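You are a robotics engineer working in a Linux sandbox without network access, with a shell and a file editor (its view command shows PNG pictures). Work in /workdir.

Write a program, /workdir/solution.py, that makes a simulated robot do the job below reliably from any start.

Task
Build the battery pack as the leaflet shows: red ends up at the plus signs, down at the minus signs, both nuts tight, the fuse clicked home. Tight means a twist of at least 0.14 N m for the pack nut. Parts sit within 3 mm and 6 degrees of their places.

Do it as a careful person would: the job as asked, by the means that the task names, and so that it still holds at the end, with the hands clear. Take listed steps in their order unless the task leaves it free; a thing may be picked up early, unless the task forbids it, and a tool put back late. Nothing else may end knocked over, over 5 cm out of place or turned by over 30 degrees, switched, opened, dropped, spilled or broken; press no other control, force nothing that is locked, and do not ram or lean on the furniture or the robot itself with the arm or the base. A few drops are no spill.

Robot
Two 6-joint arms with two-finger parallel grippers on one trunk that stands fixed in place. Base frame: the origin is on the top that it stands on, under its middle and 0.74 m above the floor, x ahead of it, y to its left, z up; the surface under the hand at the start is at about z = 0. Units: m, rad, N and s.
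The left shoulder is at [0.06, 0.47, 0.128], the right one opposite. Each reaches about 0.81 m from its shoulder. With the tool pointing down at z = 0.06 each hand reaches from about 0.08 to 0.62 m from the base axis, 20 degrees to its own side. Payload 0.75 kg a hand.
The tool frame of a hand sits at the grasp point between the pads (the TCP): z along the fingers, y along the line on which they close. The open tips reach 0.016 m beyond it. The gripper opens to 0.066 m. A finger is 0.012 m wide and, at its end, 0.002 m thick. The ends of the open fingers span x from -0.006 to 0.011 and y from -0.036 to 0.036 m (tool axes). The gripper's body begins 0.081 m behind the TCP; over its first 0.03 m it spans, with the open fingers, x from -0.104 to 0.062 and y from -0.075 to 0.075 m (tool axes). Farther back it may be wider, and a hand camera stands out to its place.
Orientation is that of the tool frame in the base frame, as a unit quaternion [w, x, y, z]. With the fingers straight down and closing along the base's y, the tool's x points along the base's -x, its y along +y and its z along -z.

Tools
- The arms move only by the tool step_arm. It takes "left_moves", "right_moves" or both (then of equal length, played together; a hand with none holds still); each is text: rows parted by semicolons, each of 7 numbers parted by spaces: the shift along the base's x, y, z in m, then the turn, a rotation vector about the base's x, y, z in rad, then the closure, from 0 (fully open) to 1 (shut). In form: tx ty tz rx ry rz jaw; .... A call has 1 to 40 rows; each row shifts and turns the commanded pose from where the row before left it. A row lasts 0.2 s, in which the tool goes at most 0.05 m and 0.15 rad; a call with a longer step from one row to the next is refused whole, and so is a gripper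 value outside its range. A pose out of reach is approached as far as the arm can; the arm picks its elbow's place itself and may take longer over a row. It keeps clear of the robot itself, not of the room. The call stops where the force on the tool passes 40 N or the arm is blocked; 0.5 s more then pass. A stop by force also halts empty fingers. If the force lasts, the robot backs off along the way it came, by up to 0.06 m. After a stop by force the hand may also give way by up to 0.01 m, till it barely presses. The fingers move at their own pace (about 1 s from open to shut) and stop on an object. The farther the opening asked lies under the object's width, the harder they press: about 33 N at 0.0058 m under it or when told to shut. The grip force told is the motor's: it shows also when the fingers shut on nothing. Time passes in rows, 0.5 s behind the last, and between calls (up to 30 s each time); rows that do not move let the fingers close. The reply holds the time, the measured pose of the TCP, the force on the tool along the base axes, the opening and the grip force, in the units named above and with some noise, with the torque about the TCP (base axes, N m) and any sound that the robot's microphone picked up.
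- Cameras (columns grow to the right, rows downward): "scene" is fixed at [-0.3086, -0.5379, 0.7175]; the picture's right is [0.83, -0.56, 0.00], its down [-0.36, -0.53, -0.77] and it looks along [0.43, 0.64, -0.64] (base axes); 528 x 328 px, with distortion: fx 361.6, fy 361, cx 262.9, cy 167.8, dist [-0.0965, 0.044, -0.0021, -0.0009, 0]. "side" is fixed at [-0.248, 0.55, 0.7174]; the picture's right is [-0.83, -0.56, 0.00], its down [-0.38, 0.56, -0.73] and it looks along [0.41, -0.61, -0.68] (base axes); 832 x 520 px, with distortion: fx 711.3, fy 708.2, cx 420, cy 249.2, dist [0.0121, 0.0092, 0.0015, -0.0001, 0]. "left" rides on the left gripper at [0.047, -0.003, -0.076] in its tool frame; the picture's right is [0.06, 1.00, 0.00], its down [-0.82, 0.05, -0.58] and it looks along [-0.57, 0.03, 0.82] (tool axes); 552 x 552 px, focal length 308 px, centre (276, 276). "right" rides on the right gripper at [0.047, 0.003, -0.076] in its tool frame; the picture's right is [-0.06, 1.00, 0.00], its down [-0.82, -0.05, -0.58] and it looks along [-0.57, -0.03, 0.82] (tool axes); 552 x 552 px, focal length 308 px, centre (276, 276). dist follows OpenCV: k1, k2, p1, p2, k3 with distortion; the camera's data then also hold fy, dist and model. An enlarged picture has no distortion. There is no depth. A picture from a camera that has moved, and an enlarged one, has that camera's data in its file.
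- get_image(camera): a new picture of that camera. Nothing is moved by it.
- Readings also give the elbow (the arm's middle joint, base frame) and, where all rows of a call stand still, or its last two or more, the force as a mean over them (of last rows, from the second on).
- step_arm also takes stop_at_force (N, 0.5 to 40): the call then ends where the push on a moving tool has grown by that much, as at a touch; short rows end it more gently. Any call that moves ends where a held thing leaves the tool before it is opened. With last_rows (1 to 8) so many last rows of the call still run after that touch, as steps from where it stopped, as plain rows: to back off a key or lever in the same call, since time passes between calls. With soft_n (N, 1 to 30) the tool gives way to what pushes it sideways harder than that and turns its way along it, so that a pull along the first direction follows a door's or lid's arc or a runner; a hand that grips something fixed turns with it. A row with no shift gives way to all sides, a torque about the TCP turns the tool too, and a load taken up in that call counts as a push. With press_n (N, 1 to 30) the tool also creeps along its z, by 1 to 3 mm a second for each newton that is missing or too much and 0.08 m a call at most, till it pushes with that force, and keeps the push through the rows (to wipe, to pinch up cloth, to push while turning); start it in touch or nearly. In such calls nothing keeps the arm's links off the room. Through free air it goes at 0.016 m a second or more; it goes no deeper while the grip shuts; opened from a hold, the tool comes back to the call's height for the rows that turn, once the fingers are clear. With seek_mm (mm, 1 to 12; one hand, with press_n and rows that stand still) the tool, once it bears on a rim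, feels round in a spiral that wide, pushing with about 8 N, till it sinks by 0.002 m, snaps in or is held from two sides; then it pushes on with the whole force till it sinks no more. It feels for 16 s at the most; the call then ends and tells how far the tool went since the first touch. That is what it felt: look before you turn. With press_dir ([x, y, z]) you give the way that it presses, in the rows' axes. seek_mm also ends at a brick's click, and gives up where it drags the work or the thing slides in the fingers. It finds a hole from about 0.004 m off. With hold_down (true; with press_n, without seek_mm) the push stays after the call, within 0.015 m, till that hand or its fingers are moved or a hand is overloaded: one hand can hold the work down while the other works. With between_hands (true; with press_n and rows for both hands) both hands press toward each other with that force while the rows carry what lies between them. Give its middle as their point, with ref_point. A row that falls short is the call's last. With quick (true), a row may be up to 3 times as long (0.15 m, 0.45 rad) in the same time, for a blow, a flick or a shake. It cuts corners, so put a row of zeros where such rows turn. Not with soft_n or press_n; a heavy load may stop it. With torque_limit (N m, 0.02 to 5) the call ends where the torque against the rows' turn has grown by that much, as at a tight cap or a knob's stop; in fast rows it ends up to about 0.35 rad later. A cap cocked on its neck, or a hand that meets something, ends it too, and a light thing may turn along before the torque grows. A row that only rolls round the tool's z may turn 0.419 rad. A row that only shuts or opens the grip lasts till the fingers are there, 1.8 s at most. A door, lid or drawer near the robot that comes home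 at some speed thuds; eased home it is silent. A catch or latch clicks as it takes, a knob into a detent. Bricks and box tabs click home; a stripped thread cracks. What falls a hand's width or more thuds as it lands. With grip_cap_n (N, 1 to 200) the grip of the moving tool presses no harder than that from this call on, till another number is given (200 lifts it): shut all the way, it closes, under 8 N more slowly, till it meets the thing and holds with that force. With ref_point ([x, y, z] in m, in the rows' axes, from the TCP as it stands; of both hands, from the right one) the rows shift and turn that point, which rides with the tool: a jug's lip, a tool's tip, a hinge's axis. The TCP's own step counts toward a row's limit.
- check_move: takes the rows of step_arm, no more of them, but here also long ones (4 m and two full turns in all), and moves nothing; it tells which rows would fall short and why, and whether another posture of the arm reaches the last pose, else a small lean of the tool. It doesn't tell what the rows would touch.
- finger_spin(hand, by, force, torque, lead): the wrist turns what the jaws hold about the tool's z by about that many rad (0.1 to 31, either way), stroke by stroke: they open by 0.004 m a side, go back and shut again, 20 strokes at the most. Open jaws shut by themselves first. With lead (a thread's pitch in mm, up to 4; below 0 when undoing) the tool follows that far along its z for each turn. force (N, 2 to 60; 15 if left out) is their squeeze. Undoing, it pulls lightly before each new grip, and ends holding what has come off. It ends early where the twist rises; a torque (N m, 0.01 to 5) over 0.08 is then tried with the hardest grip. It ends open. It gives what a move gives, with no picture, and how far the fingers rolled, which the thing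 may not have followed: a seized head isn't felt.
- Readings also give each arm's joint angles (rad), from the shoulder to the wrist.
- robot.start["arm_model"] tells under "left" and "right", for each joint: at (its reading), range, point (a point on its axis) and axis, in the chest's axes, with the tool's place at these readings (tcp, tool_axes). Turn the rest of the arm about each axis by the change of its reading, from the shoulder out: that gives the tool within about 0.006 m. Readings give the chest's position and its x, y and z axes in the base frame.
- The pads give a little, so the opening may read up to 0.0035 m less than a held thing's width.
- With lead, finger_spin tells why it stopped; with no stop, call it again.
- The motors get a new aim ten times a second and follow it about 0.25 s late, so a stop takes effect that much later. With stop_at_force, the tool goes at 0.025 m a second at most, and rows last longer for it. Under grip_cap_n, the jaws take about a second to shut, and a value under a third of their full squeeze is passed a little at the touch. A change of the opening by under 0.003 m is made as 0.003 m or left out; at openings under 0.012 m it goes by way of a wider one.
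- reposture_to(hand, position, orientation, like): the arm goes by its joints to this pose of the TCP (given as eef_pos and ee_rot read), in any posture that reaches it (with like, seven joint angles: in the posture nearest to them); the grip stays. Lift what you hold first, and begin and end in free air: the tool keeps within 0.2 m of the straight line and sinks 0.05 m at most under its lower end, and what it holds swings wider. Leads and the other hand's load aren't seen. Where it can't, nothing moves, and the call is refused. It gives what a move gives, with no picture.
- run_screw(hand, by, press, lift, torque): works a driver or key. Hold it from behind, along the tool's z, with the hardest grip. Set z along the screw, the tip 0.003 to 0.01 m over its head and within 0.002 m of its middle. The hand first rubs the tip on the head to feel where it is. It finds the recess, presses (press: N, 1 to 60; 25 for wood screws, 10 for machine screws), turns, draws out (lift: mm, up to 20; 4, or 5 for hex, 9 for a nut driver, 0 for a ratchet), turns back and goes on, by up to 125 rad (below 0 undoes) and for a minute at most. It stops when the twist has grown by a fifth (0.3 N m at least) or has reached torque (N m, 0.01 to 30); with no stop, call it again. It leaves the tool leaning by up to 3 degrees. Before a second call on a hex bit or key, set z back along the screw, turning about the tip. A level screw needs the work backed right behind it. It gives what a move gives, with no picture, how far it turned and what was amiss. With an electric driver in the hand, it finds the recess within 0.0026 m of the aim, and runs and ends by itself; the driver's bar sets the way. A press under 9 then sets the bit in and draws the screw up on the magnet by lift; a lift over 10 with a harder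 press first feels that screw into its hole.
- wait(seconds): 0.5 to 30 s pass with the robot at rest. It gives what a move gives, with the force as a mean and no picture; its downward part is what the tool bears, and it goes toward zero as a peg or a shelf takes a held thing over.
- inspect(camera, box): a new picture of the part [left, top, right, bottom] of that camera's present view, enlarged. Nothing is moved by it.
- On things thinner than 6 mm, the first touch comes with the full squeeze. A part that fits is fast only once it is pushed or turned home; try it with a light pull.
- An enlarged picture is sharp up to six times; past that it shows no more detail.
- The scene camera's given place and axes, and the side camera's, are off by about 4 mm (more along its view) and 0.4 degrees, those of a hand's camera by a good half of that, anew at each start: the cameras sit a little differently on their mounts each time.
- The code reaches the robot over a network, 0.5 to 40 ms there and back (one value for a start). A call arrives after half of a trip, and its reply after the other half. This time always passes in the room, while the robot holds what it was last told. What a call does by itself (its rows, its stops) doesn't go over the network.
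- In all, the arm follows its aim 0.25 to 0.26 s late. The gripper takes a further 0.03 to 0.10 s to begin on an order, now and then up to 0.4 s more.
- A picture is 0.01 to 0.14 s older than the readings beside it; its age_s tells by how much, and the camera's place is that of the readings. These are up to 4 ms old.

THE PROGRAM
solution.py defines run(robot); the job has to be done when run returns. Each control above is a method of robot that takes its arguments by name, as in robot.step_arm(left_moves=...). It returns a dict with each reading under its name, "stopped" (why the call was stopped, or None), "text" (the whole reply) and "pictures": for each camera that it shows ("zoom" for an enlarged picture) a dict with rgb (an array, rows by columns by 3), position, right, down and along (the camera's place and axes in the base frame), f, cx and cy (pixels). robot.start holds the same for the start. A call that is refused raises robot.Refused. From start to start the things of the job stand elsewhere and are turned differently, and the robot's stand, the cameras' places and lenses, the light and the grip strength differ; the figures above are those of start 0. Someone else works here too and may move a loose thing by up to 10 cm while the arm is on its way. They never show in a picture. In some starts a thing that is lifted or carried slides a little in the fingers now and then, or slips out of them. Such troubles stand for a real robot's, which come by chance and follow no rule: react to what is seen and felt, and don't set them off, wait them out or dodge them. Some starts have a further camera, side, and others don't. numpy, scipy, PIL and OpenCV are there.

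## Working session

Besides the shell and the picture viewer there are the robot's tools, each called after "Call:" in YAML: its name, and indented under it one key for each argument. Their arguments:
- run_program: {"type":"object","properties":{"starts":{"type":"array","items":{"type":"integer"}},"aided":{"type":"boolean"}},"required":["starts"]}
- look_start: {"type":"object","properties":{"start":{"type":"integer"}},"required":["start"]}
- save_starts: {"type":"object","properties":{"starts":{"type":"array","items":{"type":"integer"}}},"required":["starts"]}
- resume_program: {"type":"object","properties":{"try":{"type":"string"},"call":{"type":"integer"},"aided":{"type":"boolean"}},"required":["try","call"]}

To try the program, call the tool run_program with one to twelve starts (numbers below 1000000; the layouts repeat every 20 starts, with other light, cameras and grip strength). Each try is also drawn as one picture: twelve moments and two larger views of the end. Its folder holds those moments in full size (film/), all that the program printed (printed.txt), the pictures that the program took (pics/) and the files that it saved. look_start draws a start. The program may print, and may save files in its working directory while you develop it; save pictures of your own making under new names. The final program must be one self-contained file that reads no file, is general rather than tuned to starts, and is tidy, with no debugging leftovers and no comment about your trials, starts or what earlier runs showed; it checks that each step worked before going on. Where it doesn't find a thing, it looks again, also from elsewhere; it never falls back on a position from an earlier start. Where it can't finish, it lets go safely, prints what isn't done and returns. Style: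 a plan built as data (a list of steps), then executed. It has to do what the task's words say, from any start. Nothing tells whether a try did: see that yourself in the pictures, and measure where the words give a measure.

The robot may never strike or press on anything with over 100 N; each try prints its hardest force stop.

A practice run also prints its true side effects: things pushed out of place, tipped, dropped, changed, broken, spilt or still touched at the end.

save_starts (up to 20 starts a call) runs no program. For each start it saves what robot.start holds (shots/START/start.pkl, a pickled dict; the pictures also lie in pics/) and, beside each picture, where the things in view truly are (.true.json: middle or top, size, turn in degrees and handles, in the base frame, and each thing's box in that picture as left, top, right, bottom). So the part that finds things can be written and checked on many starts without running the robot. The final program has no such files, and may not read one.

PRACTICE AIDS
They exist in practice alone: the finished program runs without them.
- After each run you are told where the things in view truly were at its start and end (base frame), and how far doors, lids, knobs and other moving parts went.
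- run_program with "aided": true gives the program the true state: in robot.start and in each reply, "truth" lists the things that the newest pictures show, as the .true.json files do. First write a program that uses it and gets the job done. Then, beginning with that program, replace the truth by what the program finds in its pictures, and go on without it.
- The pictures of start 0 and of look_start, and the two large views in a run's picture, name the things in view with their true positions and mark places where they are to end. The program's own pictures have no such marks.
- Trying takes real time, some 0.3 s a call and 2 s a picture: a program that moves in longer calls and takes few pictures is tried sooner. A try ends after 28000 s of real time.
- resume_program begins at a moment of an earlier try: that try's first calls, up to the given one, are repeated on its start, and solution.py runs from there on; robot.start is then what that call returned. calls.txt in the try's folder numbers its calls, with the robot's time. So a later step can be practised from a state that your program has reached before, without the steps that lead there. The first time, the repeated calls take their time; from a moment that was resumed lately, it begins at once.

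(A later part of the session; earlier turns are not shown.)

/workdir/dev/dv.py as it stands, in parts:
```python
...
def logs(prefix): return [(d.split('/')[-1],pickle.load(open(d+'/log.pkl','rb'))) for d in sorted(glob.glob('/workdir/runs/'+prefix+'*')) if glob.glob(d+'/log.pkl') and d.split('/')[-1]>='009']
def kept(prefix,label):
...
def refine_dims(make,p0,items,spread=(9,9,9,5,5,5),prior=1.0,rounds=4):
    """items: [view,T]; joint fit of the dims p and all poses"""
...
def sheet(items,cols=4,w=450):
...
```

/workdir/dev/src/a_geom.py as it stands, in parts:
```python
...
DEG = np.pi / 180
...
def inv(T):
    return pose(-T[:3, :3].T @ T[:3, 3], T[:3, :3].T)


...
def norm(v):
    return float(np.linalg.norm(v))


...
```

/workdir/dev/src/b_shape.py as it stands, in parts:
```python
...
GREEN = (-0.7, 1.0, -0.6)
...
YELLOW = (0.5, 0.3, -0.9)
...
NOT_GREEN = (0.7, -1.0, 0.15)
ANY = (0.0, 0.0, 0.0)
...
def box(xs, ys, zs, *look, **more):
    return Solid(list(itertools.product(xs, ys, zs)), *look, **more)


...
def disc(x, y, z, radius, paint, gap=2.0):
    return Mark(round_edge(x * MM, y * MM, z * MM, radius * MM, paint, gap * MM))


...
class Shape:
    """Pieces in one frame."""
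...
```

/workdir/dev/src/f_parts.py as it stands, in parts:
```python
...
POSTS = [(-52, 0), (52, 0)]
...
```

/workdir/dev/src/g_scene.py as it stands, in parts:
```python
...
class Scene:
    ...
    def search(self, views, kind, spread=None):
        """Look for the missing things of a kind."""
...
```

```bash
cd /workdir/dev; cat > t47.py <<'E'
from dv import *
for v in kept('026','in hand nut|sight nut'):
    if 'sight' in v.label and v.T[2,3]>0.05: continue
    t=min([t for t in v.truth if 'nut' in t['name']],key=lambda t:norm(np.array(t['centre'])-v.T[:3,3]))
    tool=v.rec['cover'][0] if norm((v.rec['cover'][0]-v.camera)[:3,3])<0.1 else v.rec['cover'][1]
    G=inv(tool)@v.T; f=v.rec['items'][0][1][3]
    print(v.name[4:].ljust(8),v.n,v.label.ljust(12),'tilt est %.1f true %d'%(np.degrees(np.arccos(v.T[2,2])),t['tilt']),'tool lean %.1f'%np.degrees(np.arccos(-tool[2,2])),'share %.2f'%np.mean(np.abs(f)<1),*(('grip',G[:3,3]*1e3,'axis',G[:2,2]/DEG) if 'hand' in v.label else ('z %.1f'%(v.T[2,3]*1e3),)))
E
python t47.py | head -90
```

```text
start0   278 sight nut    tilt est 1.0 true 0 tool lean 4.7 share 0.71 z 17.6
start0   285 in hand nut  tilt est 0.8 true 1 tool lean 0.4 share 0.81 grip [-0.48 -0.12  7.41] axis [ 0.47 -0.04]
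start0   297 in hand nut  tilt est 0.5 true 0 tool lean 0.5 share 0.79 grip [-0.55 -0.1   7.51] axis [ 0.25 -0.42]
start0   348 sight nut    tilt est 30.9 true 30 tool lean 20.7 share 0.74 z 14.8
start0   356 in hand nut  tilt est 0.8 true 0 tool lean 0.3 share 0.88 grip [-0.12 -0.08 10.45] axis [-0.77  0.28]
start0   368 in hand nut  tilt est 0.1 true 0 tool lean 0.7 share 0.75 grip [-0.06 -0.08 10.32] axis [-0.52  0.34]
start1   341 sight nut    tilt est 4.0 true 0 tool lean 16.5 share 0.69 z 16.8
start1   343 sight nut    tilt est 1.8 true 0 tool lean 3.8 share 0.76 z 16.2
start1   351 in hand nut  tilt est 0.5 true 2 tool lean 0.5 share 0.82 grip [ 0.06 -0.07  7.84] axis [-0.01  0.4 ]
start1   362 in hand nut  tilt est 1.1 true 0 tool lean 0.7 share 0.70 grip [0.18 0.02 7.31] axis [-0.57  0.09]
start1   416 sight nut    tilt est 3.0 true 0 tool lean 16.3 share 0.72 z 17.3
start1   423 in hand nut  tilt est 2.0 true 2 tool lean 0.7 share 0.88 grip [ 0.7  -0.04  8.93] axis [-2.03  0.25]
start1   443 in hand nut  tilt est 4.5 true 4 tool lean 1.9 share 0.90 grip [ 0.64 -0.04  8.47] axis [-6.24  0.19]
start1   455 in hand nut  tilt est 2.1 true 3 tool lean 6.0 share 0.51 grip [ 0.7  -0.09  8.21] axis [-7.86  0.02]
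start1   473 in hand nut  tilt est 2.1 true 1 tool lean 8.0 share 0.83 grip [ 0.52 -0.04  8.25] axis [-9.83 -0.11]
start10  388 sight nut    tilt est 25.5 true 28 tool lean 21.4 share 0.47 z 14.6
start10  395 in hand nut  tilt est 1.8 true 3 tool lean 0.3 share 0.88 grip [-0.85 -0.01  8.57] axis [ 1.49 -0.23]
start10  408 in hand nut  tilt est 0.5 true 1 tool lean 1.5 share 0.83 grip [-0.95 -0.01  8.72] axis [ 1.32 -0.42]
start10  419 in hand nut  tilt est 0.4 true 1 tool lean 1.5 share 0.77 grip [-0.73  0.    8.34] axis [ 1.88 -0.34]
start10  479 sight nut    tilt est 1.4 true 0 tool lean 24.4 share 0.83 z 14.0
start10  487 in hand nut  tilt est 0.3 true 1 tool lean 0.1 share 0.82 grip [-0.76  0.03  8.95] axis [ 0.29 -0.04]
start10  497 in hand nut  tilt est 1.5 true 0 tool lean 0.7 share 0.71 grip [-0.49 -0.13  8.43] axis [ 1.34 -0.05]
start15  334 sight nut    tilt est 0.9 true 0 tool lean 14.0 share 0.68 z 17.9
start15  341 in hand nut  tilt est 0.5 true 1 tool lean 0.4 share 0.78 grip [0.35 0.07 9.54] axis [-0.1  -0.17]
start15  355 in hand nut  tilt est 0.3 true 0 tool lean 0.3 share 0.79 grip [0.28 0.09 9.55] axis [-0.29 -0.32]
start15  405 sight nut    tilt est 21.6 true 0 tool lean 17.6 share 0.59 z 10.8
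start15  407 sight nut    tilt est 1.8 true 0 tool lean 21.7 share 0.76 z 16.3
start15  421 sight nut    tilt est 4.6 true 0 tool lean 10.5 share 0.55 z 16.5
start15  428 in hand nut  tilt est 19.8 true 4 tool lean 1.0 share 0.32 grip [5.33 0.18 2.42] axis [18.39 -0.05]
start15  444 in hand nut  tilt est 23.2 true 23 tool lean 18.9 share 0.86 grip [0.03 0.11 7.35] axis [-4.31  0.17]
start15  457 in hand nut  tilt est 1.1 true 1 tool lean 5.4 share 0.35 grip [0.1  0.09 7.3 ] axis [-4.27  0.16]
start15  470 in hand nut  tilt est 1.3 true 1 tool lean 5.2 share 0.43 grip [0.11 0.1  7.33] axis [-3.9   0.12]
start15  502 sight nut    tilt est 1.4 true 0 tool lean 3.9 share 0.67 z 14.4
start15  504 sight nut    tilt est 0.8 true 0 tool lean 1.5 share 0.75 z 14.1
start15  511 in hand nut  tilt est 1.1 true 2 tool lean 0.5 share 0.67 grip [0.43 0.15 7.88] axis [0.51 0.28]
start15  529 in hand nut  tilt est 1.3 true 0 tool lean 0.5 share 0.76 grip [0.34 0.15 7.89] axis [-0.8   0.15]
start4   290 sight nut    tilt est 1.4 true 0 tool lean 3.8 share 0.58 z 14.2
start4   299 in hand nut  tilt est 1.0 true 1 tool lean 0.3 share 0.83 grip [-0.76  0.11 10.21] axis [1.05 0.19]
start4   310 in hand nut  tilt est 0.5 true 0 tool lean 1.0 share 0.75 grip [-0.76  0.12 10.16] axis [0.58 0.31]
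start4   367 sight nut    tilt est 1.9 true 0 tool lean 14.4 share 0.70 z 16.8
start4   375 in hand nut  tilt est 3.6 true 2 tool lean 1.6 share 0.90 grip [-1.54  0.05  8.15] axis [-2.09  0.44]
start4   393 in hand nut  tilt est 1.0 true 1 tool lean 1.9 share 0.69 grip [-1.48 -0.01  7.92] axis [-2.37  0.59]
start5   371 sight nut    tilt est 0.2 true 0 tool lean 5.2 share 0.62 z 17.4
start5   378 in hand nut  tilt est 0.9 true 1 tool lean 0.3 share 0.77 grip [-1.01 -0.02  8.04] axis [-1.2  -0.21]
start5   388 in hand nut  tilt est 0.8 true 2 tool lean 1.1 share 0.60 grip [-1.22  0.02  8.35] axis [-0.25 -0.38]
start5   470 sight nut    tilt est 1.5 true 0 tool lean 1.0 share 0.64 z 17.3
start5   477 in hand nut  tilt est 0.7 true 1 tool lean 0.5 share 0.87 grip [-0.19 -0.06 10.32] axis [0.93 0.13]
start5   491 in hand nut  tilt est 0.5 true 0 tool lean 1.3 share 0.76 grip [-0.08 -0.14 10.15] axis [1.55 0.45]
start6   282 sight nut    tilt est 2.1 true 0 tool lean 3.3 share 0.72 z 16.8
start6   289 in hand nut  tilt est 0.1 true 0 tool lean 0.0 share 0.83 grip [0.17 0.01 8.61] axis [-0.14  0.04]
start6   302 in hand nut  tilt est 10.9 true 14 tool lean 0.4 share 0.57 grip [-0.35  0.01  7.8 ] axis [-11.2   -0.11]
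start6   306 in hand nut  tilt est 4.1 true 4 tool lean 11.2 share 0.86 grip [-0.58 -0.03  7.82] axis [-15.09  -0.19]
start6   317 in hand nut  tilt est 0.9 true 0 tool lean 15.2 share 0.88 grip [-0.51 -0.04  7.67] axis [-15.79  -0.23]
start6   365 sight nut    tilt est 1.9 true 0 tool lean 6.7 share 0.59 z 16.3
start6   372 in hand nut  tilt est 0.9 true 2 tool lean 0.5 share 0.80 grip [-0.42  0.    9.09] axis [0.36 0.15]
start6   386 in hand nut  tilt est 0.7 true 0 tool lean 0.2 share 0.84 grip [-0.18 -0.02  8.63] axis [-0.46  0.31]
start7   327 sight nut    tilt est 1.7 true 0 tool lean 3.9 share 0.68 z 17.3
start7   336 in hand nut  tilt est 0.3 true 1 tool lean 0.9 share 0.90 grip [-0.4   0.09  8.98] axis [-0.52  0.47]
start7   354 in hand nut  tilt est 0.3 true 1 tool lean 0.8 share 0.86 grip [-0.5   0.07  9.13] axis [-0.76  0.55]
start7   368 in hand nut  tilt est 0.4 true 0 tool lean 0.7 share 0.71 grip [0.08 0.19 8.15] axis [-0.43  0.5 ]
start7   416 sight nut    tilt est 26.9 true 26 tool lean 29.3 share 0.67 z 14.6
start7   424 in hand nut  tilt est 2.7 true 2 tool lean 0.3 share 0.82 grip [-1.96  0.08  9.06] axis [-2.85 -0.33]
start7   441 in hand nut  tilt est 2.4 true 1 tool lean 2.5 share 0.76 grip [-1.46  0.19  7.81] axis [-4.9  -0.24]
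start9   299 sight nut    tilt est 1.3 true 0 tool lean 5.3 share 0.68 z 17.4
start9   306 in hand nut  tilt est 0.9 true 1 tool lean 0.3 share 0.79 grip [-0.96 -0.04  8.38] axis [ 0.89 -0.36]
start9   322 in hand nut  tilt est 1.1 true 0 tool lean 1.6 share 0.79 grip [-0.74 -0.01  8.  ] axis [ 0.47 -0.34]
start9   342 in hand nut  tilt est 0.9 true 0 tool lean 1.4 share 0.79 grip [-0.74 -0.01  8.01] axis [ 0.47 -0.33]
start9   358 in hand nut  tilt est 0.6 true 1 tool lean 1.0 share 0.81 grip [-0.4  -0.03  7.41] axis [ 0.45 -0.24]
start9   362 in hand nut  tilt est 0.3 true 0 tool lean 1.6 share 0.92 grip [-0.94 -0.04  8.35] axis [ 1.28 -0.34]
start9   373 in hand nut  tilt est 0.2 true 0 tool lean 1.8 share 0.81 grip [-0.23 -0.01  7.24] axis [ 1.64 -0.37]
start9   422 sight nut    tilt est 1.2 true 0 tool lean 13.0 share 0.66 z 17.1
start9   430 in hand nut  tilt est 0.9 true 2 tool lean 1.5 share 0.77 grip [-0.45 -0.03  8.12] axis [-0.62 -0.32]
start9   446 in hand nut  tilt est 0.4 true 1 tool lean 0.4 share 0.87 grip [-0.38 -0.05  7.92] axis [-0.64 -0.24]
start9   450 in hand nut  tilt est 0.6 true 1 tool lean 0.2 share 0.81 grip [-0.56 -0.05  8.33] axis [-0.57 -0.49]
start9   468 in hand nut  tilt est 0.7 true 0 tool lean 0.2 share 0.77 grip [-0.42 -0.04  8.01] axis [-0.82 -0.34]
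```

```bash
cd /workdir/dev; python - <<'E'
from dv import *
name,L=logs('026_start0')[0]
for t in L['calls'][-3]['reply'].get('truth') or L['calls'][-6]['reply']['truth']: print(t)
E
grep -h "seated\|==== step" ../runs/026_start{0,1,6,7,9,10}/trace.txt | awk '/step/{s=$(NF>0?0:0)} /==== step/{match($0,/step [0-9]+/); st=substr($0,RSTART+5,RLENGTH-5)} /seated/{if(st>=9) print st,$0}' | sort -n -s -k1,1 | cut -c1-90; cat src/b_shape.py src/c_fit.py
```

```text
{'name': 'cell holder', 'centre': [0.138, 0.001, 0.047], 'size': [0.124, 0.06, 0.094], 'yaw': -147.0, 'tilt': 0, 'foot_top_z': [0.0, 0.094]}
{'name': 'pack cell', 'centre': [0.124, -0.023, 0.041], 'size': [0.018, 0.018, 0.065], 'yaw': 103.0, 'tilt': 180, 'foot_top_z': [0.009, 0.074]}
{'name': 'pack cell', 'centre': [0.131, 0.011, 0.041], 'size': [0.018, 0.018, 0.065], 'yaw': -128.0, 'tilt': 180, 'foot_top_z': [0.009, 0.074]}
{'name': 'pack cell', 'centre': [0.111, -0.002, 0.041], 'size': [0.018, 0.018, 0.065], 'yaw': -28.0, 'tilt': 0, 'foot_top_z': [0.009, 0.074]}
{'name': 'pack cell', 'centre': [0.151, 0.024, 0.041], 'size': [0.018, 0.018, 0.065], 'yaw': -111.0, 'tilt': 0, 'foot_top_z': [0.009, 0.074]}
{'name': 'pack cell', 'centre': [0.164, 0.003, 0.041], 'size': [0.018, 0.018, 0.065], 'yaw': 166.0, 'tilt': 180, 'foot_top_z': [0.009, 0.074]}
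{'name': 'pack cell', 'centre': [0.144, -0.009, 0.041], 'size': [0.018, 0.018, 0.065], 'yaw': -106.0, 'tilt': 0, 'foot_top_z': [0.009, 0.074]}
{'name': 'contact plate', 'centre': [0.137, 0.001, 0.074], 'size': [0.124, 0.054, 0.01], 'yaw': -147.0, 'tilt': 0, 'foot_top_z': [0.069, 0.079]}
{'name': 'protection board', 'centre': [0.138, 0.001, 0.085], 'size': [0.124, 0.042, 0.013], 'yaw': -147.0, 'tilt': 0, 'foot_top_z': [0.079, 0.091]}
{'name': 'blade fuse', 'centre': [0.133, 0.009, 0.094], 'size': [0.019, 0.005, 0.02], 'yaw': -147.0, 'tilt': 1, 'foot_top_z': [0.084, 0.104]}
{'name': 'pack nut', 'centre': [0.181, 0.029, 0.089], 'size': [0.02, 0.02, 0.013], 'yaw': -180.0, 'tilt': 0, 'foot_top_z': [0.082, 0.095]}
{'name': 'pack nut', 'centre': [0.094, -0.028, 0.089], 'size': [0.02, 0.02, 0.013], 'yaw': -18.0, 'tilt': 0, 'foot_top_z': [0.082, 0.095]}
{'name': 'battery pack leaflet', 'centre': [0.381, 0.031, 0.133], 'size': [0.42, 0.193, 0.265], 'yaw': -91.0, 'tilt': 0, 'foot_top_z': [0.0, 0.265]}
{'name': 'cell tray', 'centre': [0.14, 0.226, 0.009], 'size': [0.17, 0.16, 0.018], 'yaw': -90.0, 'tilt': 0, 'foot_top_z': [0.0, 0.018]}
{'name': 'lid tray', 'centre': [0.141, -0.199, 0.008], 'size': [0.18, 0.21, 0.016], 'yaw': -92.0, 'tilt': 0, 'foot_top_z': [0.0, 0.016]}
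9 [252   519]   seated [-0.27  0.14  0.27 -0.17  0.13  0.01]
9 [308   576]   seated [-0.04  0.31  0.07  0.34 -0.05  0.23]
9 [253   485]   seated [-0.24  0.1   0.17 -0.22 -0.01 -0.08]
9 [299   602]   seated [-0.36  0.58  0.16 -0.17 -0.33  0.05]
9 [268   525]   seated [-0.39  0.14 -0.11 -0.26 -0.41 -0.55]
9 [359   670]   seated [-0.3   0.31 -0.5   0.09 -0.37 -0.17]
# ---------------------------------------------------------------- shapes: their edges, what they hide, their room

# A paint is a mix of red, green and blue that is higher on a surface than around it.
RED = (1.0, -0.6, -0.45)
GREEN = (-0.7, 1.0, -0.6)
BLUE = (-0.6, -0.5, 1.0)
ORANGE = (1.0, -0.1, -0.9)
YELLOW = (0.5, 0.3, -0.9)
RED_RIM = (1.0, -0.3, -0.3)
BLUE_RIM = (-0.4, 0.0, 1.0)
DARK = (-0.2, -0.5, -0.2)
WHITE = (0.5, -0.2, 0.3)
NOT_BLUE = (0.6, 0.4, -0.9)
NOT_GREEN = (0.7, -1.0, 0.15)
ANY = (0.0, 0.0, 0.0)
NO_EDGE = np.zeros((0, 12))


def minus(paint):
    return tuple(-c for c in paint)


def straight_edge(a, b, inward, paint, gap):
    """Rows of point, tangent, inward direction and paint."""
    a, b = np.array(a, float), np.array(b, float)
    count = max(1, int(round(norm(b - a) / gap)))
    points = a + np.outer((np.arange(count) + 0.5) / count, b - a)
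    return np.hstack([points, np.tile(np.r_[unit(b - a), inward, paint], (count, 1))])


def round_edge(x, y, z, radius, paint, gap):
    count = max(12, int(round(2 * np.pi * radius / gap)))
    turn = (np.arange(count) + 0.5) * 2 * np.pi / count
    out = np.c_[np.cos(turn), np.sin(turn), np.zeros(count)]
    return np.hstack([out * radius + (x, y, z), np.cross(EZ, out), -out, np.tile(paint, (count, 1))])


class Mark:
    """Edges without a body: they show wherever nothing hides them, and only to an eye that they are facing."""

    solid = False

    def __init__(self, rows, facing=None):
        self.rows, self.facing = rows, facing

    def edges(self, eye):
        return self.rows if self.facing is None or unit(eye - self.rows[0, :3]) @ self.facing > 0.2 else NO_EDGE


class Solid:
    """The convex hull of some corners (mm). Without foot, the edges that it stands on, in its shadow, are left out."""

    solid = True

    def __init__(self, corners, paint=None, gap=3.0, foot=True):
        hull = ConvexHull(np.array(corners) * MM)
        self.corners, self.triangles = hull.points, hull.points[hull.simplices]
        self.faces = np.unique(hull.equations.round(9), axis=0)
        rims = [np.zeros((0, 18))]
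        for i, j in ((i, j) for i, near in enumerate(hull.neighbors) for j in near if paint and i < j):
            one, other = hull.equations[[i, j], :3]
            if norm(one - other) > 1e-6 and (foot or one[2] + other[2] > -1e-6):
                ends = hull.points[np.intersect1d(hull.simplices[i], hull.simplices[j])]
                rows = straight_edge(*ends, -one - other, paint, gap * MM)
                rims.append(np.hstack([rows, np.tile(np.r_[one, other], (len(rows), 1))]))
        self.rims = np.vstack(rims)

    def edges(self, eye):
        one, other = (np.sum((eye - self.rims[:, :3]) * self.rims[:, k:k + 3], axis=1) > 0 for k in (12, 15))
        return self.rims[one != other, :12]

    def hides(self, points, eye):
        height = points @ self.faces[:, :3].T + self.faces[:, 3] + 1e-4
        rate = (eye - points) @ self.faces[:, :3].T
        cross = -height / np.where(np.abs(rate) < 1e-12, 1e-12, rate)
        return np.where(rate < 0, cross, 0).max(1) < np.where(rate >= 0, cross, 1).min(1)

    def distance(self, points):
        return (points @ self.faces[:, :3].T + self.faces[:, 3]).max(1)

    def skin(self, gap):
        points = []
        for triangle in self.triangles:
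            count = int(np.linalg.norm(triangle - np.roll(triangle, 1, axis=0), axis=1).max() / gap) + 1
            shares = [(i, j, count - i - j) for i in range(count + 1) for j in range(count + 1 - i)]
            points.append(np.array(shares) @ triangle / count)
        points = np.vstack([self.corners, *points])
        return points[np.unique((points / gap).round(), axis=0, return_index=True)[1]]


class Rod:
    """A cylinder along the part's z (mm); ends names the ends whose outline shows."""

    solid = True

    def __init__(self, x, y, zs, radius, paint=None, ends=(0, 1), gap=2.0):
        self.at, self.zs, self.radius = np.array([x, y]) * MM, np.array(zs) * MM, radius * MM
        self.paint, self.ends, self.gap = paint, ends, gap * MM
        self.corners = np.array(list(itertools.product((x - radius, x + radius), (y - radius, y + radius), zs))) * MM

    def edges(self, eye):
        if self.paint is None:
            return NO_EDGE
        rows, to_eye = [NO_EDGE], eye[:2] - self.at
        if norm(to_eye) > 1.3 * self.radius:
            for side in (-1, 1):
                turn = np.arctan2(to_eye[1], to_eye[0]) + side * np.arccos(self.radius / norm(to_eye))
                out = np.array([np.cos(turn), np.sin(turn)])
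                ends = [np.r_[self.at + self.radius * out, z] for z in self.zs]
                rows.append(straight_edge(*ends, np.r_[-out, 0], self.paint, self.gap))
        for end in self.ends:
            ring = round_edge(*self.at, self.zs[end], self.radius, self.paint, self.gap)
            wall_shows = np.sum((ring[:, :3] - eye) * ring[:, 6:9], axis=1) > 0
            face_shows = (eye[2] - self.zs[end]) * (2 * end - 1) > 0
            ring[:, 8] = 1 - 2 * end
            rows.append(ring[wall_shows != face_shows])
        return np.vstack(rows)

    def hides(self, points, eye):
        way, off = eye - points, points[:, :2] - self.at
        way[np.abs(way) < 1e-9] = 1e-9
        a, b = np.sum(way[:, :2] ** 2, axis=1), np.sum(way[:, :2] * off, axis=1)
        root = b * b - a * (np.sum(off ** 2, axis=1) - (self.radius - 1e-4) ** 2)
        half = np.sqrt(np.maximum(root, 0))
        z0, z1 = (self.zs[0] + 1e-4 - points[:, 2]) / way[:, 2], (self.zs[1] - 1e-4 - points[:, 2]) / way[:, 2]
        enter = np.maximum.reduce([(-b - half) / a, np.minimum(z0, z1), np.zeros(len(a))])
        leave = np.minimum.reduce([(-b + half) / a, np.maximum(z0, z1), np.ones(len(a))])
        return (root > 0) & (enter < leave)

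    def distance(self, points):
        out = np.linalg.norm(points[:, :2] - self.at, axis=1) - self.radius
        return np.maximum.reduce([out, self.zs[0] - points[:, 2], points[:, 2] - self.zs[1]])

    def skin(self, gap):
        levels = np.linspace(*self.zs, int(np.ptp(self.zs) / gap) + 2)
        return np.vstack([round_edge(*self.at, z, self.radius, ANY, gap)[:, :3] for z in levels])


def box(xs, ys, zs, *look, **more):
    return Solid(list(itertools.product(xs, ys, zs)), *look, **more)


def bevelled(xs, ys, zs, bevel, *look, **more):
    spans = np.array([xs, ys, zs], float)
    return Solid([corner for axis in np.eye(3)
                  for corner in itertools.product(*(spans + np.outer(1 - axis, (bevel, -bevel))))], *look, **more)


def disc(x, y, z, radius, paint, gap=2.0):
    return Mark(round_edge(x * MM, y * MM, z * MM, radius * MM, paint, gap * MM))


def band(z, radius, paint):
    """A border round a cylinder, with the paint above it."""
    rows = round_edge(0, 0, z * MM, radius * MM, paint, 1.5 * MM)
    rows[:, 6:9] = EZ
    return Mark(rows)


def polygon(corners, paint, gap, facing=None):
    corners = np.array(corners) * MM
    return Mark(np.vstack([straight_edge(a, b, unit(corners.mean(0) - (a + b) / 2), paint, gap * MM)
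                           for a, b in zip(corners, np.roll(corners, -1, axis=0))]), facing)


def patch(xs, ys, z, paint, gap=2.0):
    return polygon([(xs[0], ys[0], z), (xs[1], ys[0], z), (xs[1], ys[1], z), (xs[0], ys[1], z)], paint, gap)


class Shape:
    """Pieces in one frame."""

    def __init__(self, *pieces):
        self.pieces, self.solids = pieces, [piece for piece in pieces if piece.solid]
        self.corners = np.vstack([piece.corners for piece in self.solids] or [np.zeros(3)])
        self.middle = (self.corners.min(0) + self.corners.max(0)) / 2
        self.radius = np.linalg.norm(self.corners - self.middle, axis=1).max()

    def edges(self, eye):
        rows = np.vstack([piece.edges(eye) for piece in self.pieces])
        return rows[~self.hides(rows[:, :3], eye)]

    def hides(self, points, eye):
        hidden, way = np.zeros(len(points), bool), points - eye
        off = np.linalg.norm(np.cross(way, self.middle - eye), axis=1)
        near = np.flatnonzero(off <= self.radius * np.linalg.norm(way, axis=1))
        for piece in self.solids if len(near) else ():
            hidden[near] |= piece.hides(points[near], eye)
        return hidden

    def distance(self, points):
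        """How far each point is from the shape, at the least."""
        distance = np.linalg.norm(points - self.middle, axis=1) - self.radius
        near = np.flatnonzero(distance < 0.03)
        if len(near):
            distance[near] = np.min([piece.distance(points[near]) for piece in self.solids], axis=0)
        return distance

    def skin(self, gap):
        return np.vstack([piece.skin(gap) for piece in self.solids])


class Placed:
    """A shape as a piece of another one; unless it is shown, it only hides things and takes room."""

    solid = True

    def __init__(self, shape, T, shown):
        self.shape, self.pose, self.back, self.shown = shape, T, inv(T), shown
        self.corners = apply(T, shape.corners)

    def edges(self, eye):
        if not self.shown:
            return NO_EDGE
        rows, turn = self.shape.edges(apply(self.back, eye)), self.back[:3, :3]
        return np.hstack([apply(self.pose, rows[:, :3]), rows[:, 3:6] @ turn, rows[:, 6:9] @ turn, rows[:, 9:]])

    def hides(self, points, eye):
        return self.shape.hides(apply(self.back, points), apply(self.back, eye))

    def distance(self, points):
        return self.shape.distance(apply(self.back, points))
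# ---------------------------------------------------------------- fitting shapes to pictures

class View:
    """A picture with its camera's pose; cover lists (shape, pose) of things that may be in the way."""

    def __init__(self, picture, camera, cover=()):
        self.rgb = picture["rgb"].astype(np.float32)
        self.f, self.centre = picture["f"], np.array([picture["cx"], picture["cy"]]) - 0.5
        self.camera, self.cover = camera, list(cover)
        self.size = np.array(self.rgb.shape[1::-1])
        self.blurs = {}

    def behind(self, cover):
        """The same picture with more things in the way."""
        view = copy.copy(self)
        view.cover = self.cover + list(cover)
        return view

    def blurred(self, width):
        if width not in self.blurs:
            self.blurs[width] = cv2.GaussianBlur(self.rgb, (0, 0), width)
        return self.blurs[width]

    def project(self, points):
        local = apply(inv(self.camera), points)
        return self.centre + self.f * local[..., :2] / np.maximum(local[..., 2:], 1e-3)

    def scale(self, point):
        """Pixels to the metre at a point."""
        return self.f / max(apply(inv(self.camera), point)[2], 0.03)

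    def on_level(self, pixels, z):
        pixels = (np.asarray(pixels, float) - self.centre) / self.f
        ray = np.concatenate([pixels, np.ones(pixels.shape[:-1] + (1,))], axis=-1) @ self.camera[:3, :3].T
        return self.camera[:3, 3] + ray * (z - self.camera[2, 3]) / np.minimum(ray[..., 2:], -1e-3)

    def shows(self, points):
        """Which of the points are in the picture and not behind its cover."""
        pixels = self.project(points)
        shown = np.all((pixels > 3) & (pixels < self.size - 4), axis=1)
        for shape, T in self.cover:
            back = inv(T)
            shown &= ~shape.hides(apply(back, points), apply(back, self.camera[:3, 3]))
        return shown

    def sample(self, pixels, blur=0.6):
        pixels = np.asarray(pixels, np.float32)
        return cv2.remap(self.blurred(blur), pixels[..., 0], pixels[..., 1], cv2.INTER_LINEAR,
                         borderMode=cv2.BORDER_REPLICATE)

    def outline(self, shape, T):
        """The shape's visible edge points: in its own frame, in the picture, outward normals, paints."""
        rows = shape.edges(apply(inv(T), self.camera[:3, 3]))
        rows = rows[self.shows(apply(T, rows[:, :3]))]
        pixels, ahead, inside = (self.project(apply(T, rows[:, :3] + 1e-4 * step))
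                                 for step in (0, rows[:, 3:6], rows[:, 6:9]))
        normals = (ahead - pixels)[:, ::-1] * (1, -1)
        normals /= np.maximum(np.linalg.norm(normals, axis=1, keepdims=True), 1e-9)
        normals *= np.where(np.sum(normals * (inside - pixels), axis=1) > 0, -1, 1)[:, None]
        return rows[:, :3], pixels, normals, rows[:, 9:]

    def exposure(self, shape, T):
        """The share of the shape's edges that this picture would show."""
        rows = shape.edges(apply(inv(T), self.camera[:3, 3]))
        return float(np.mean(self.shows(apply(T, rows[:, :3])))) if len(rows) else 0.0


def contrast(step, paints):
    """How well colour steps (inside less outside; points by tries by rgb) agree with the paints."""
    plain = 0.4 * np.sqrt(np.einsum("ntc,ntc->nt", step, step))
    return np.where(np.any(paints, axis=1)[:, None], (step @ paints[:, :, None].astype(np.float32))[..., 0], plain)


def find_edges(view, shape, T, reach):
    """For each visible edge point, how far out along its normal the edge is seen (pixels), or nan."""
    points, pixels, normals, paints = view.outline(shape, T)
    if not len(points):
        return points, pixels, normals, np.zeros(0)
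    offsets = np.arange(-reach - 1, reach + 1.01, 0.5)
    profile = view.sample(pixels[:, None] + offsets[None, :, None] * normals[:, None])
    score, offsets = contrast(profile[:, :-4] - profile[:, 4:], paints), offsets[2:-2]
    peaks = (score[:, 1:-1] >= score[:, :-2]) & (score[:, 1:-1] > score[:, 2:]) & (score[:, 1:-1] > 9)
    liking = peaks * np.sqrt(np.abs(score[:, 1:-1])) * np.exp(-0.5 * (offsets[1:-1] / reach) ** 2)
    best, rows = liking.argmax(1) + 1, np.arange(len(points))
    before, top, after = (score[rows, best + k] for k in (-1, 0, 1))
    found = offsets[best] + 0.25 * (before - after) / np.minimum(before - 2 * top + after, -1e-6)
    return points, pixels, normals, np.where(peaks.any(1), found, np.nan)


def snap(view, shape, guesses, reach, across=EZ):
    """Slide each guessed pose by up to reach, square to across, to where its edges match; the best come first."""
    flats = swing(EZ, across)[:, :2].T
    span = reach * view.scale(guesses[0][:3, 3])
    steps = int(np.clip(span / 1.5, 2, 14))
    slides = np.array([pair for pair in itertools.product(range(-steps, steps + 1), repeat=2)
                       if np.hypot(*pair) <= steps]) @ flats * reach / steps
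    stride = round(max(1.5, span / steps) * 2) / 2
    ranked = []
    for T in guesses:
        points, _, normals, paints = view.outline(shape, T)
        if len(points) < 12:
            continue
        some = slice(None, None, max(1, len(points) // 120))
        pixels, out = view.project(apply(T, points[some])[:, None] + slides), stride * normals[some, None]
        step = view.sample(pixels - out, 0.6 * stride) - view.sample(pixels + out, 0.6 * stride)
        score = np.clip(contrast(step, paints[some]), -10, 35).mean(0) * len(points) / (len(points) + 15)
        score *= 1 - 0.15 * np.sum(slides ** 2, axis=1) / reach ** 2
        ranked.append((score.max(), shifted(T, slides[score.argmax()])))
    return [T for _, T in sorted(ranked, key=lambda pair: -pair[0])]


class Fit:
    """A fitted pose, the share and number of edge points that agree, and what they tell (information)."""

    def __init__(self, T, share=0.0, count=0, information=np.zeros((6, 6))):
        self.pose, self.share, self.count, self.information = T, share, count, information

    @property
    def merit(self):
        return self.share * self.count / (self.count + 8)


def best_of(fits):
    return max(fits, key=lambda found: found.merit, default=Fit(np.eye(4)))


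def fit(view, shape, T, spread, prior=None, reaches=(6, 4, 3, 2, 2), axes=np.eye(3)):
    """Fit the shape's pose; spread is how far it may be from prior, along (mm) and about (degrees) the axes."""
    prior = T if prior is None else prior
    to_axes = np.kron(np.eye(2), axes.T @ prior[:3, :3]) / (np.array(spread) * np.repeat([MM, DEG], 3))[:, None]
    stiffness = to_axes.T @ to_axes
    for reach in reaches:
        points, pixels, normals, gaps = find_edges(view, shape, T, reach)
        total, seen = len(gaps), np.isfinite(gaps)
        if seen.sum() < 8:
            return Fit(T)
        points, pixels, normals, gaps = points[seen], pixels[seen], normals[seen], gaps[seen]
        moved = points + 1e-6 * np.concatenate([np.eye(3)[:, None] + 0 * points, np.cross(np.eye(3)[:, None], points)])
        slopes = 1e6 * np.sum((view.project(apply(T, moved)) - pixels) * normals, axis=2).T
        away, step = six_of(inv(prior) @ T), np.zeros(6)
        for scale in np.geomspace(reach, max(0.7, reach / 4), 5):
            weights = 1 / (1 + ((gaps - slopes @ step) / scale) ** 2) ** 2
            information = slopes.T @ (weights[:, None] * slopes)
            step = np.linalg.solve(information + stiffness, slopes.T @ (weights * gaps) - stiffness @ away)
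        T = T @ nudge(step)
    agree = int(np.sum(np.abs(gaps - slopes @ step) < max(1.0, 0.25 * MM * view.scale(T[:3, 3]))))
    return Fit(T, agree / total, agree, information)


def polish(view, shape, found, spread, prior, tilts):
    """Try the fit again from poses tilted by each of these angles, since a steep view tells little of the tilt."""
    for tilt in tilts:
        middle = pose(apply(found.pose, shape.middle * (1, 1, 0.6)))
        turns = [pose(matrix=rot(tilt * DEG * np.array([np.cos(way), np.sin(way), 0]))) for way in np.arange(6) * 60 * DEG]
        found = best_of([found] + [fit(view, shape, middle @ turn @ inv(middle) @ found.pose, spread, prior, (5, 3, 2, 2))
                                   for turn in turns])
    return found
```

```bash
cd /workdir/dev; cat > t48.py <<'E'
from dv import *
def make(t,w,sx,sy0,sy1,sz,yx,yy0,yy1,yz,hr,cz,cx,cy,cw,ch):
    chips = [box((x - cw, x + cw), (y - ch, y + ch), (0, cz), NOT_GREEN, 2) for x in (-cx, cx) for y in (-cy, cy)]
    holes = [disc(x, y, 0, hr, ANY, 1) for x, y in POSTS]
    return Shape(box((-62, 62), (-w, w), (-t, 0), GREEN), box((-sx, sx), (sy0, sy1), (0, sz), NOT_GREEN, 2),
                 box((-yx, yx), (yy0, yy1), (0, yz), YELLOW, 2), *chips, *holes)
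vs=kept('026','in hand board|sight board'); print(len(vs))
p,items=refine_dims(make,[3,21,11.55,-13.65,-4.35,9,7.5,9,17,9,2.97,2,29,11,5,4],[[v,v.T] for v in vs],rounds=4)
S=make(*p); sheet([(v,[(S,T)]) for v,T in items[::4]][:8],4,400)
print(np.array([ (T[:3,3]-v.T[:3,3])*1e3 for v,T in items]).mean(0))
E
python t48.py
```

```text
52
[  3.    20.97  11.54 -13.72  -4.32   8.91   7.57   9.04  17.12   8.86   2.98   1.94  29.04  11.01   4.98   4.  ] sd [1.   0.02 0.04 0.04 0.03 0.13 0.04 0.03 0.04 0.15 0.01 0.08 0.02 0.01 0.02 0.01] share 0.797
[  3.    20.97  11.54 -13.73  -4.32   8.88   7.58   9.05  17.14   8.84   2.98   1.92  29.05  11.01   4.98   4.  ] sd [1.   0.02 0.04 0.04 0.03 0.13 0.04 0.03 0.04 0.14 0.01 0.08 0.02 0.01 0.02 0.01] share 0.8
[  3.    20.97  11.54 -13.73  -4.32   8.88   7.59   9.06  17.15   8.83   2.98   1.92  29.06  11.01   4.98   4.  ] sd [1.   0.02 0.04 0.04 0.03 0.13 0.04 0.03 0.04 0.14 0.01 0.08 0.02 0.01 0.02 0.01] share 0.8
[  3.    20.97  11.54 -13.73  -4.32   8.88   7.59   9.06  17.15   8.83   2.98   1.92  29.06  11.01   4.98   4.  ] sd [1.   0.02 0.04 0.04 0.03 0.13 0.04 0.03 0.04 0.14 0.01 0.08 0.02 0.01 0.02 0.01] share 0.8
[0.01 0.01 0.05]
```

View /workdir/dev/t.png

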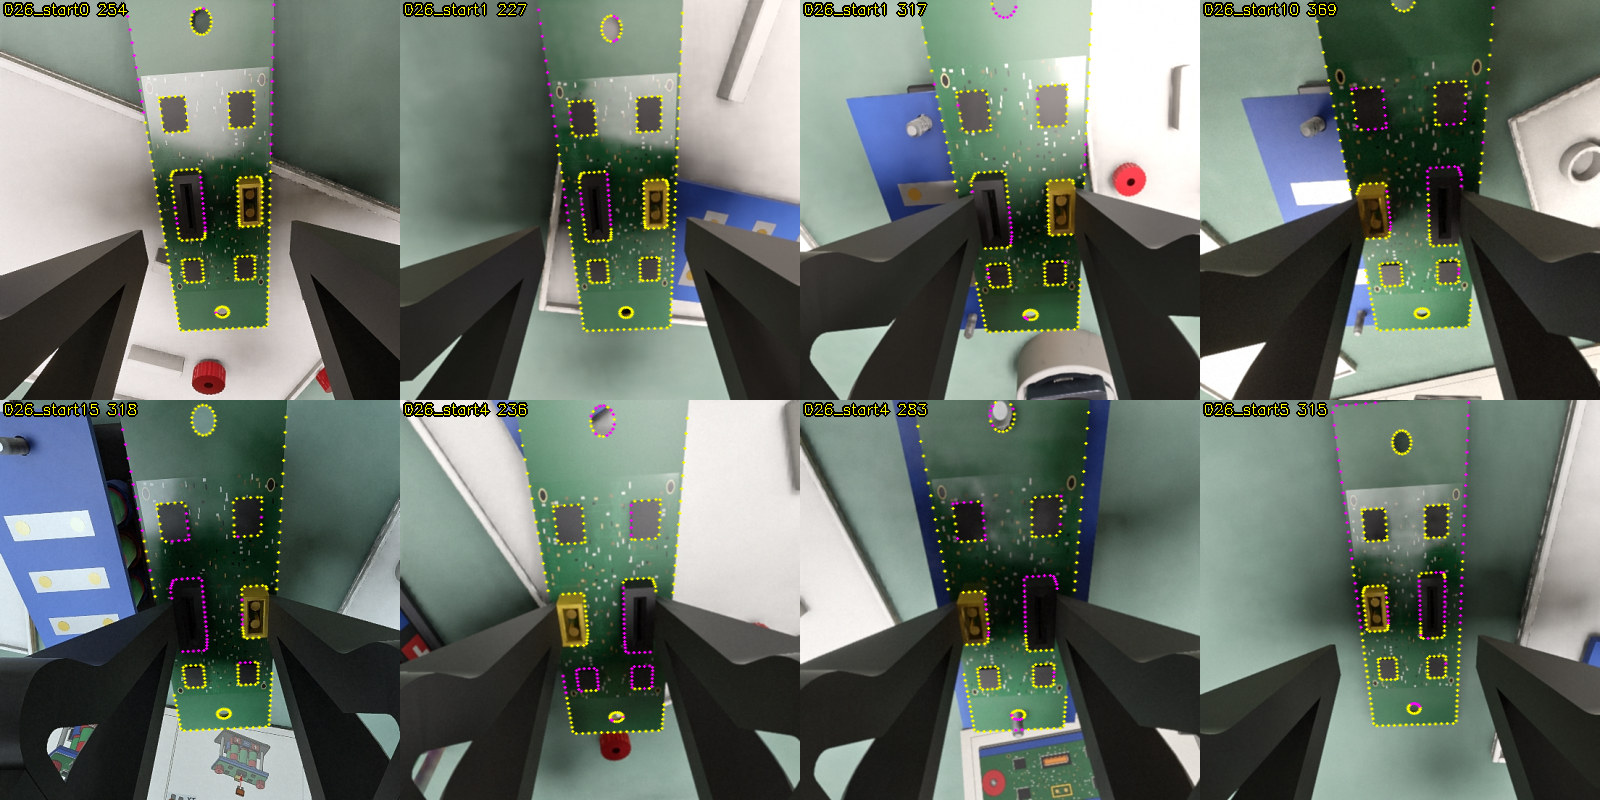

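```bash
cd /workdir/runs; for s in 0 1 5 6 7 9 10 15; do echo "-- $s"; grep "twists\|step 1[567]\|TROUBLE" 026_start$s/trace.txt | awk '/step 15/,0' | python3 -c "
import sys,re
out=[]
for l in sys.stdin:
    if 'twists' in l:
        t=re.search(r'twists \[(.*?)\]',l)[1].split()[-1]; y=re.findall(r'\], (-?\d+)\.0',l); out.append(t+'('+','.join(y)+')')
    else: out.append('\n' if 'step' in l else '!')
print(' '.join(out).strip())
"; done; grep "twist \|twists" 026_start1/trace.txt | tail -32 | cut -c1-100; grep -A3 "^\[654" 026_start15/trace.txt | cut -c1-150
```

```text
-- 0
0.21(-141,-175,113) 
 0.11(-142,-176,78) 0.12(-143,-176,48) 0.16(-145,-178,20) 0.2(-146,-179,-9) 0.2(-147,-180,-18)
-- 1
0.15(166,-48,-82) 0.18(163,-58,-85) 0.21(162,-63,-85) 
 0.11(162,-63,-120) 0.15(162,-64,-155) 0.18(161,-64,174) 0.19(160,-65,147) 0.19(157,-67,132) 0.19(155,-68,129) 0.19(153,-70,126) 0.18(150,-72,123) 0.19(149,-73,122) 0.18(147,-74,120) 0.19(146,-75,119) 0.16(144,-77,117)
-- 5
0.23(167,63,-2) 
 0.11(167,63,-35) 0.12(166,62,-64) 0.17(165,62,-93) 0.17(163,61,-121) 0.2(162,60,-149) ! 0.26(162,60,-163)
-- 6
0.21(-24,-40,50) 
 0.09(-23,-75,50) 0.1(-24,-110,50) 0.16(-24,-145,50) 0.18(-25,-175,50) 0.21(-25,177,50)
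-- 7
0.2(153,-97,-68) 0.21(152,-109,-69) 
 0.12(152,-109,-104) 0.12(152,-109,-138) 0.15(152,-109,-166) 0.2(152,-108,180) ! 0.21(151,-109,165) ! 0.22(150,-109,155)
-- 9
0.12(143,9,97) 0.2(141,9,74) 0.22(141,9,66) 
 0.08(140,-25,66) 0.12(140,-60,66) 0.13(138,-94,65) 0.14(136,-128,64) 0.19(135,-162,64) 0.2(133,-170,62)
-- 10
0.15(161,-23,-40) 0.19(160,-49,-39) 0.24(159,-57,-39) 
 0.12(159,-57,-71) 0.18(157,-58,-98) 0.22(155,-61,-111)
-- 15
0.21(14,61,71) 
 0.08(13,25,70) 0.12(12,3,69) ! 0.14(10,-33,68) 0.16(8,-66,66) ! 0.2(5,-85,64)
[693  1180]    twist 4.382 lag 0.898 T 0.115 strayed 0.127 0.019 30.5
[694  1182]    twist 9.906 lag 0.53 T 0.116 strayed 0.327 0.019 29.9
[695  1183]    twist 15.177 lag 0.415 T 0.075 strayed 0.4 0.019 29.6
[696  1184]    twist 19.968 lag 0.782 T 0.005 strayed 0.612 0.019 30.0
[697  1186]    twist 24.999 lag 0.907 T 0.135 strayed 0.63 0.018 30.6
[698  1187]    twist 30.095 lag 0.967 T 0.225 strayed 1.069 0.019 30.2
[699  1188]    twist 34.979 lag 1.24 T 0.205 strayed 0.953 0.019 29.9
[701  1190]   twists [0.11 0.15 0.18 0.19 0.19 0.19 0.19 0.18 0.19] [('holder', [208, 33, 47], 149.0
[705  1194]    twist 4.796 lag 1.265 T 0.194 strayed 0.847 0.019 29.6
[706  1196]    twist 9.898 lag 1.319 T 0.176 strayed 0.856 0.019 30.1
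[707  1197]    twist 15.578 lag 0.795 T 0.115 strayed 0.72 0.019 30.3
[708  1198]    twist 20.801 lag 0.73 T 0.046 strayed 0.712 0.019 30.2
[709  1200]    twist 25.875 lag 0.812 T 0.127 strayed 0.683 0.018 29.7
[710  1201]    twist 30.686 lag 1.158 T 0.227 strayed 0.995 0.019 29.6
[711  1202]    twist 35.41 lag 1.59 T 0.197 strayed 1.131 0.019 30.0
[713  1204]   twists [0.11 0.15 0.18 0.19 0.19 0.19 0.19 0.18 0.19 0.18] [('holder', [209, 35, 47], 
[718  1210]    twist 5.095 lag 1.337 T 0.223 strayed 0.218 0.019 29.6
[719  1211]    twist 10.42 lag 1.169 T 0.184 strayed 0.067 0.019 30.2
[720  1212]    twist 15.915 lag 0.831 T 0.145 strayed 0.315 0.019 30.3
[721  1214]    twist 21.296 lag 0.606 T 0.074 strayed 0.964 0.019 30.2
[722  1215]    twist 26.406 lag 0.653 T 0.088 strayed 1.244 0.018 30.2
[723  1217]    twist 31.016 lag 1.199 T 0.234 strayed 1.519 0.018 30.5
[724  1218]    twist 35.792 lag 1.58 T 0.254 strayed 1.957 0.019 29.7
[726  1220]   twists [0.11 0.15 0.18 0.19 0.19 0.19 0.19 0.18 0.19 0.18 0.19] [('holder', [210, 35, 
[731  1225]    twist 5.519 lag 1.192 T 0.245 strayed 0.131 0.019 30.1
[732  1227]    twist 10.887 lag 0.981 T 0.154 strayed 0.251 0.019 30.6
[733  1228]    twist 16.511 lag 0.513 T 0.093 strayed 0.378 0.019 30.0
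[734  1229]    twist 21.893 lag 0.288 T 0.042 strayed 0.476 0.019 30.0
[735  1231]    twist 26.799 lag 0.539 T 0.052 strayed 0.62 0.019 30.1
[736  1232]    twist 31.994 lag 0.5 T 0.112 strayed 0.737 0.018 29.9
[737  1233]    twist 36.489 lag 1.162 T 0.221 strayed 0.914 0.019 29.8
[739  1235]   twists [0.11 0.15 0.18 0.19 0.19 0.19 0.19 0.18 0.19 0.18 0.19 0.16] [('holder', [210,
[654  1204]   sight nut 0.658 50 moved [ 0.75 -1.98 -0.8  -0.01 -0.03 -0.  ] [302.37   5.49  93.45]
[654  1204]   twists [0.08 0.12] [('holder', [249, -4, 47], 12.0, 0), ('ck nut', [300, 6, 89], 3.0, 0), ('ck nut', [198, -15, 89], 69.0, 0)]
[655  1205]      steer [-0.18  4.01 -6.49  0.28  0.47  0.01]
[655  1205] TROUBLE the left hand is held up
[669  1231]   try holder [ 80. 116.] 0.669 349 [252.27  -5.08   0.42] 1.0
```

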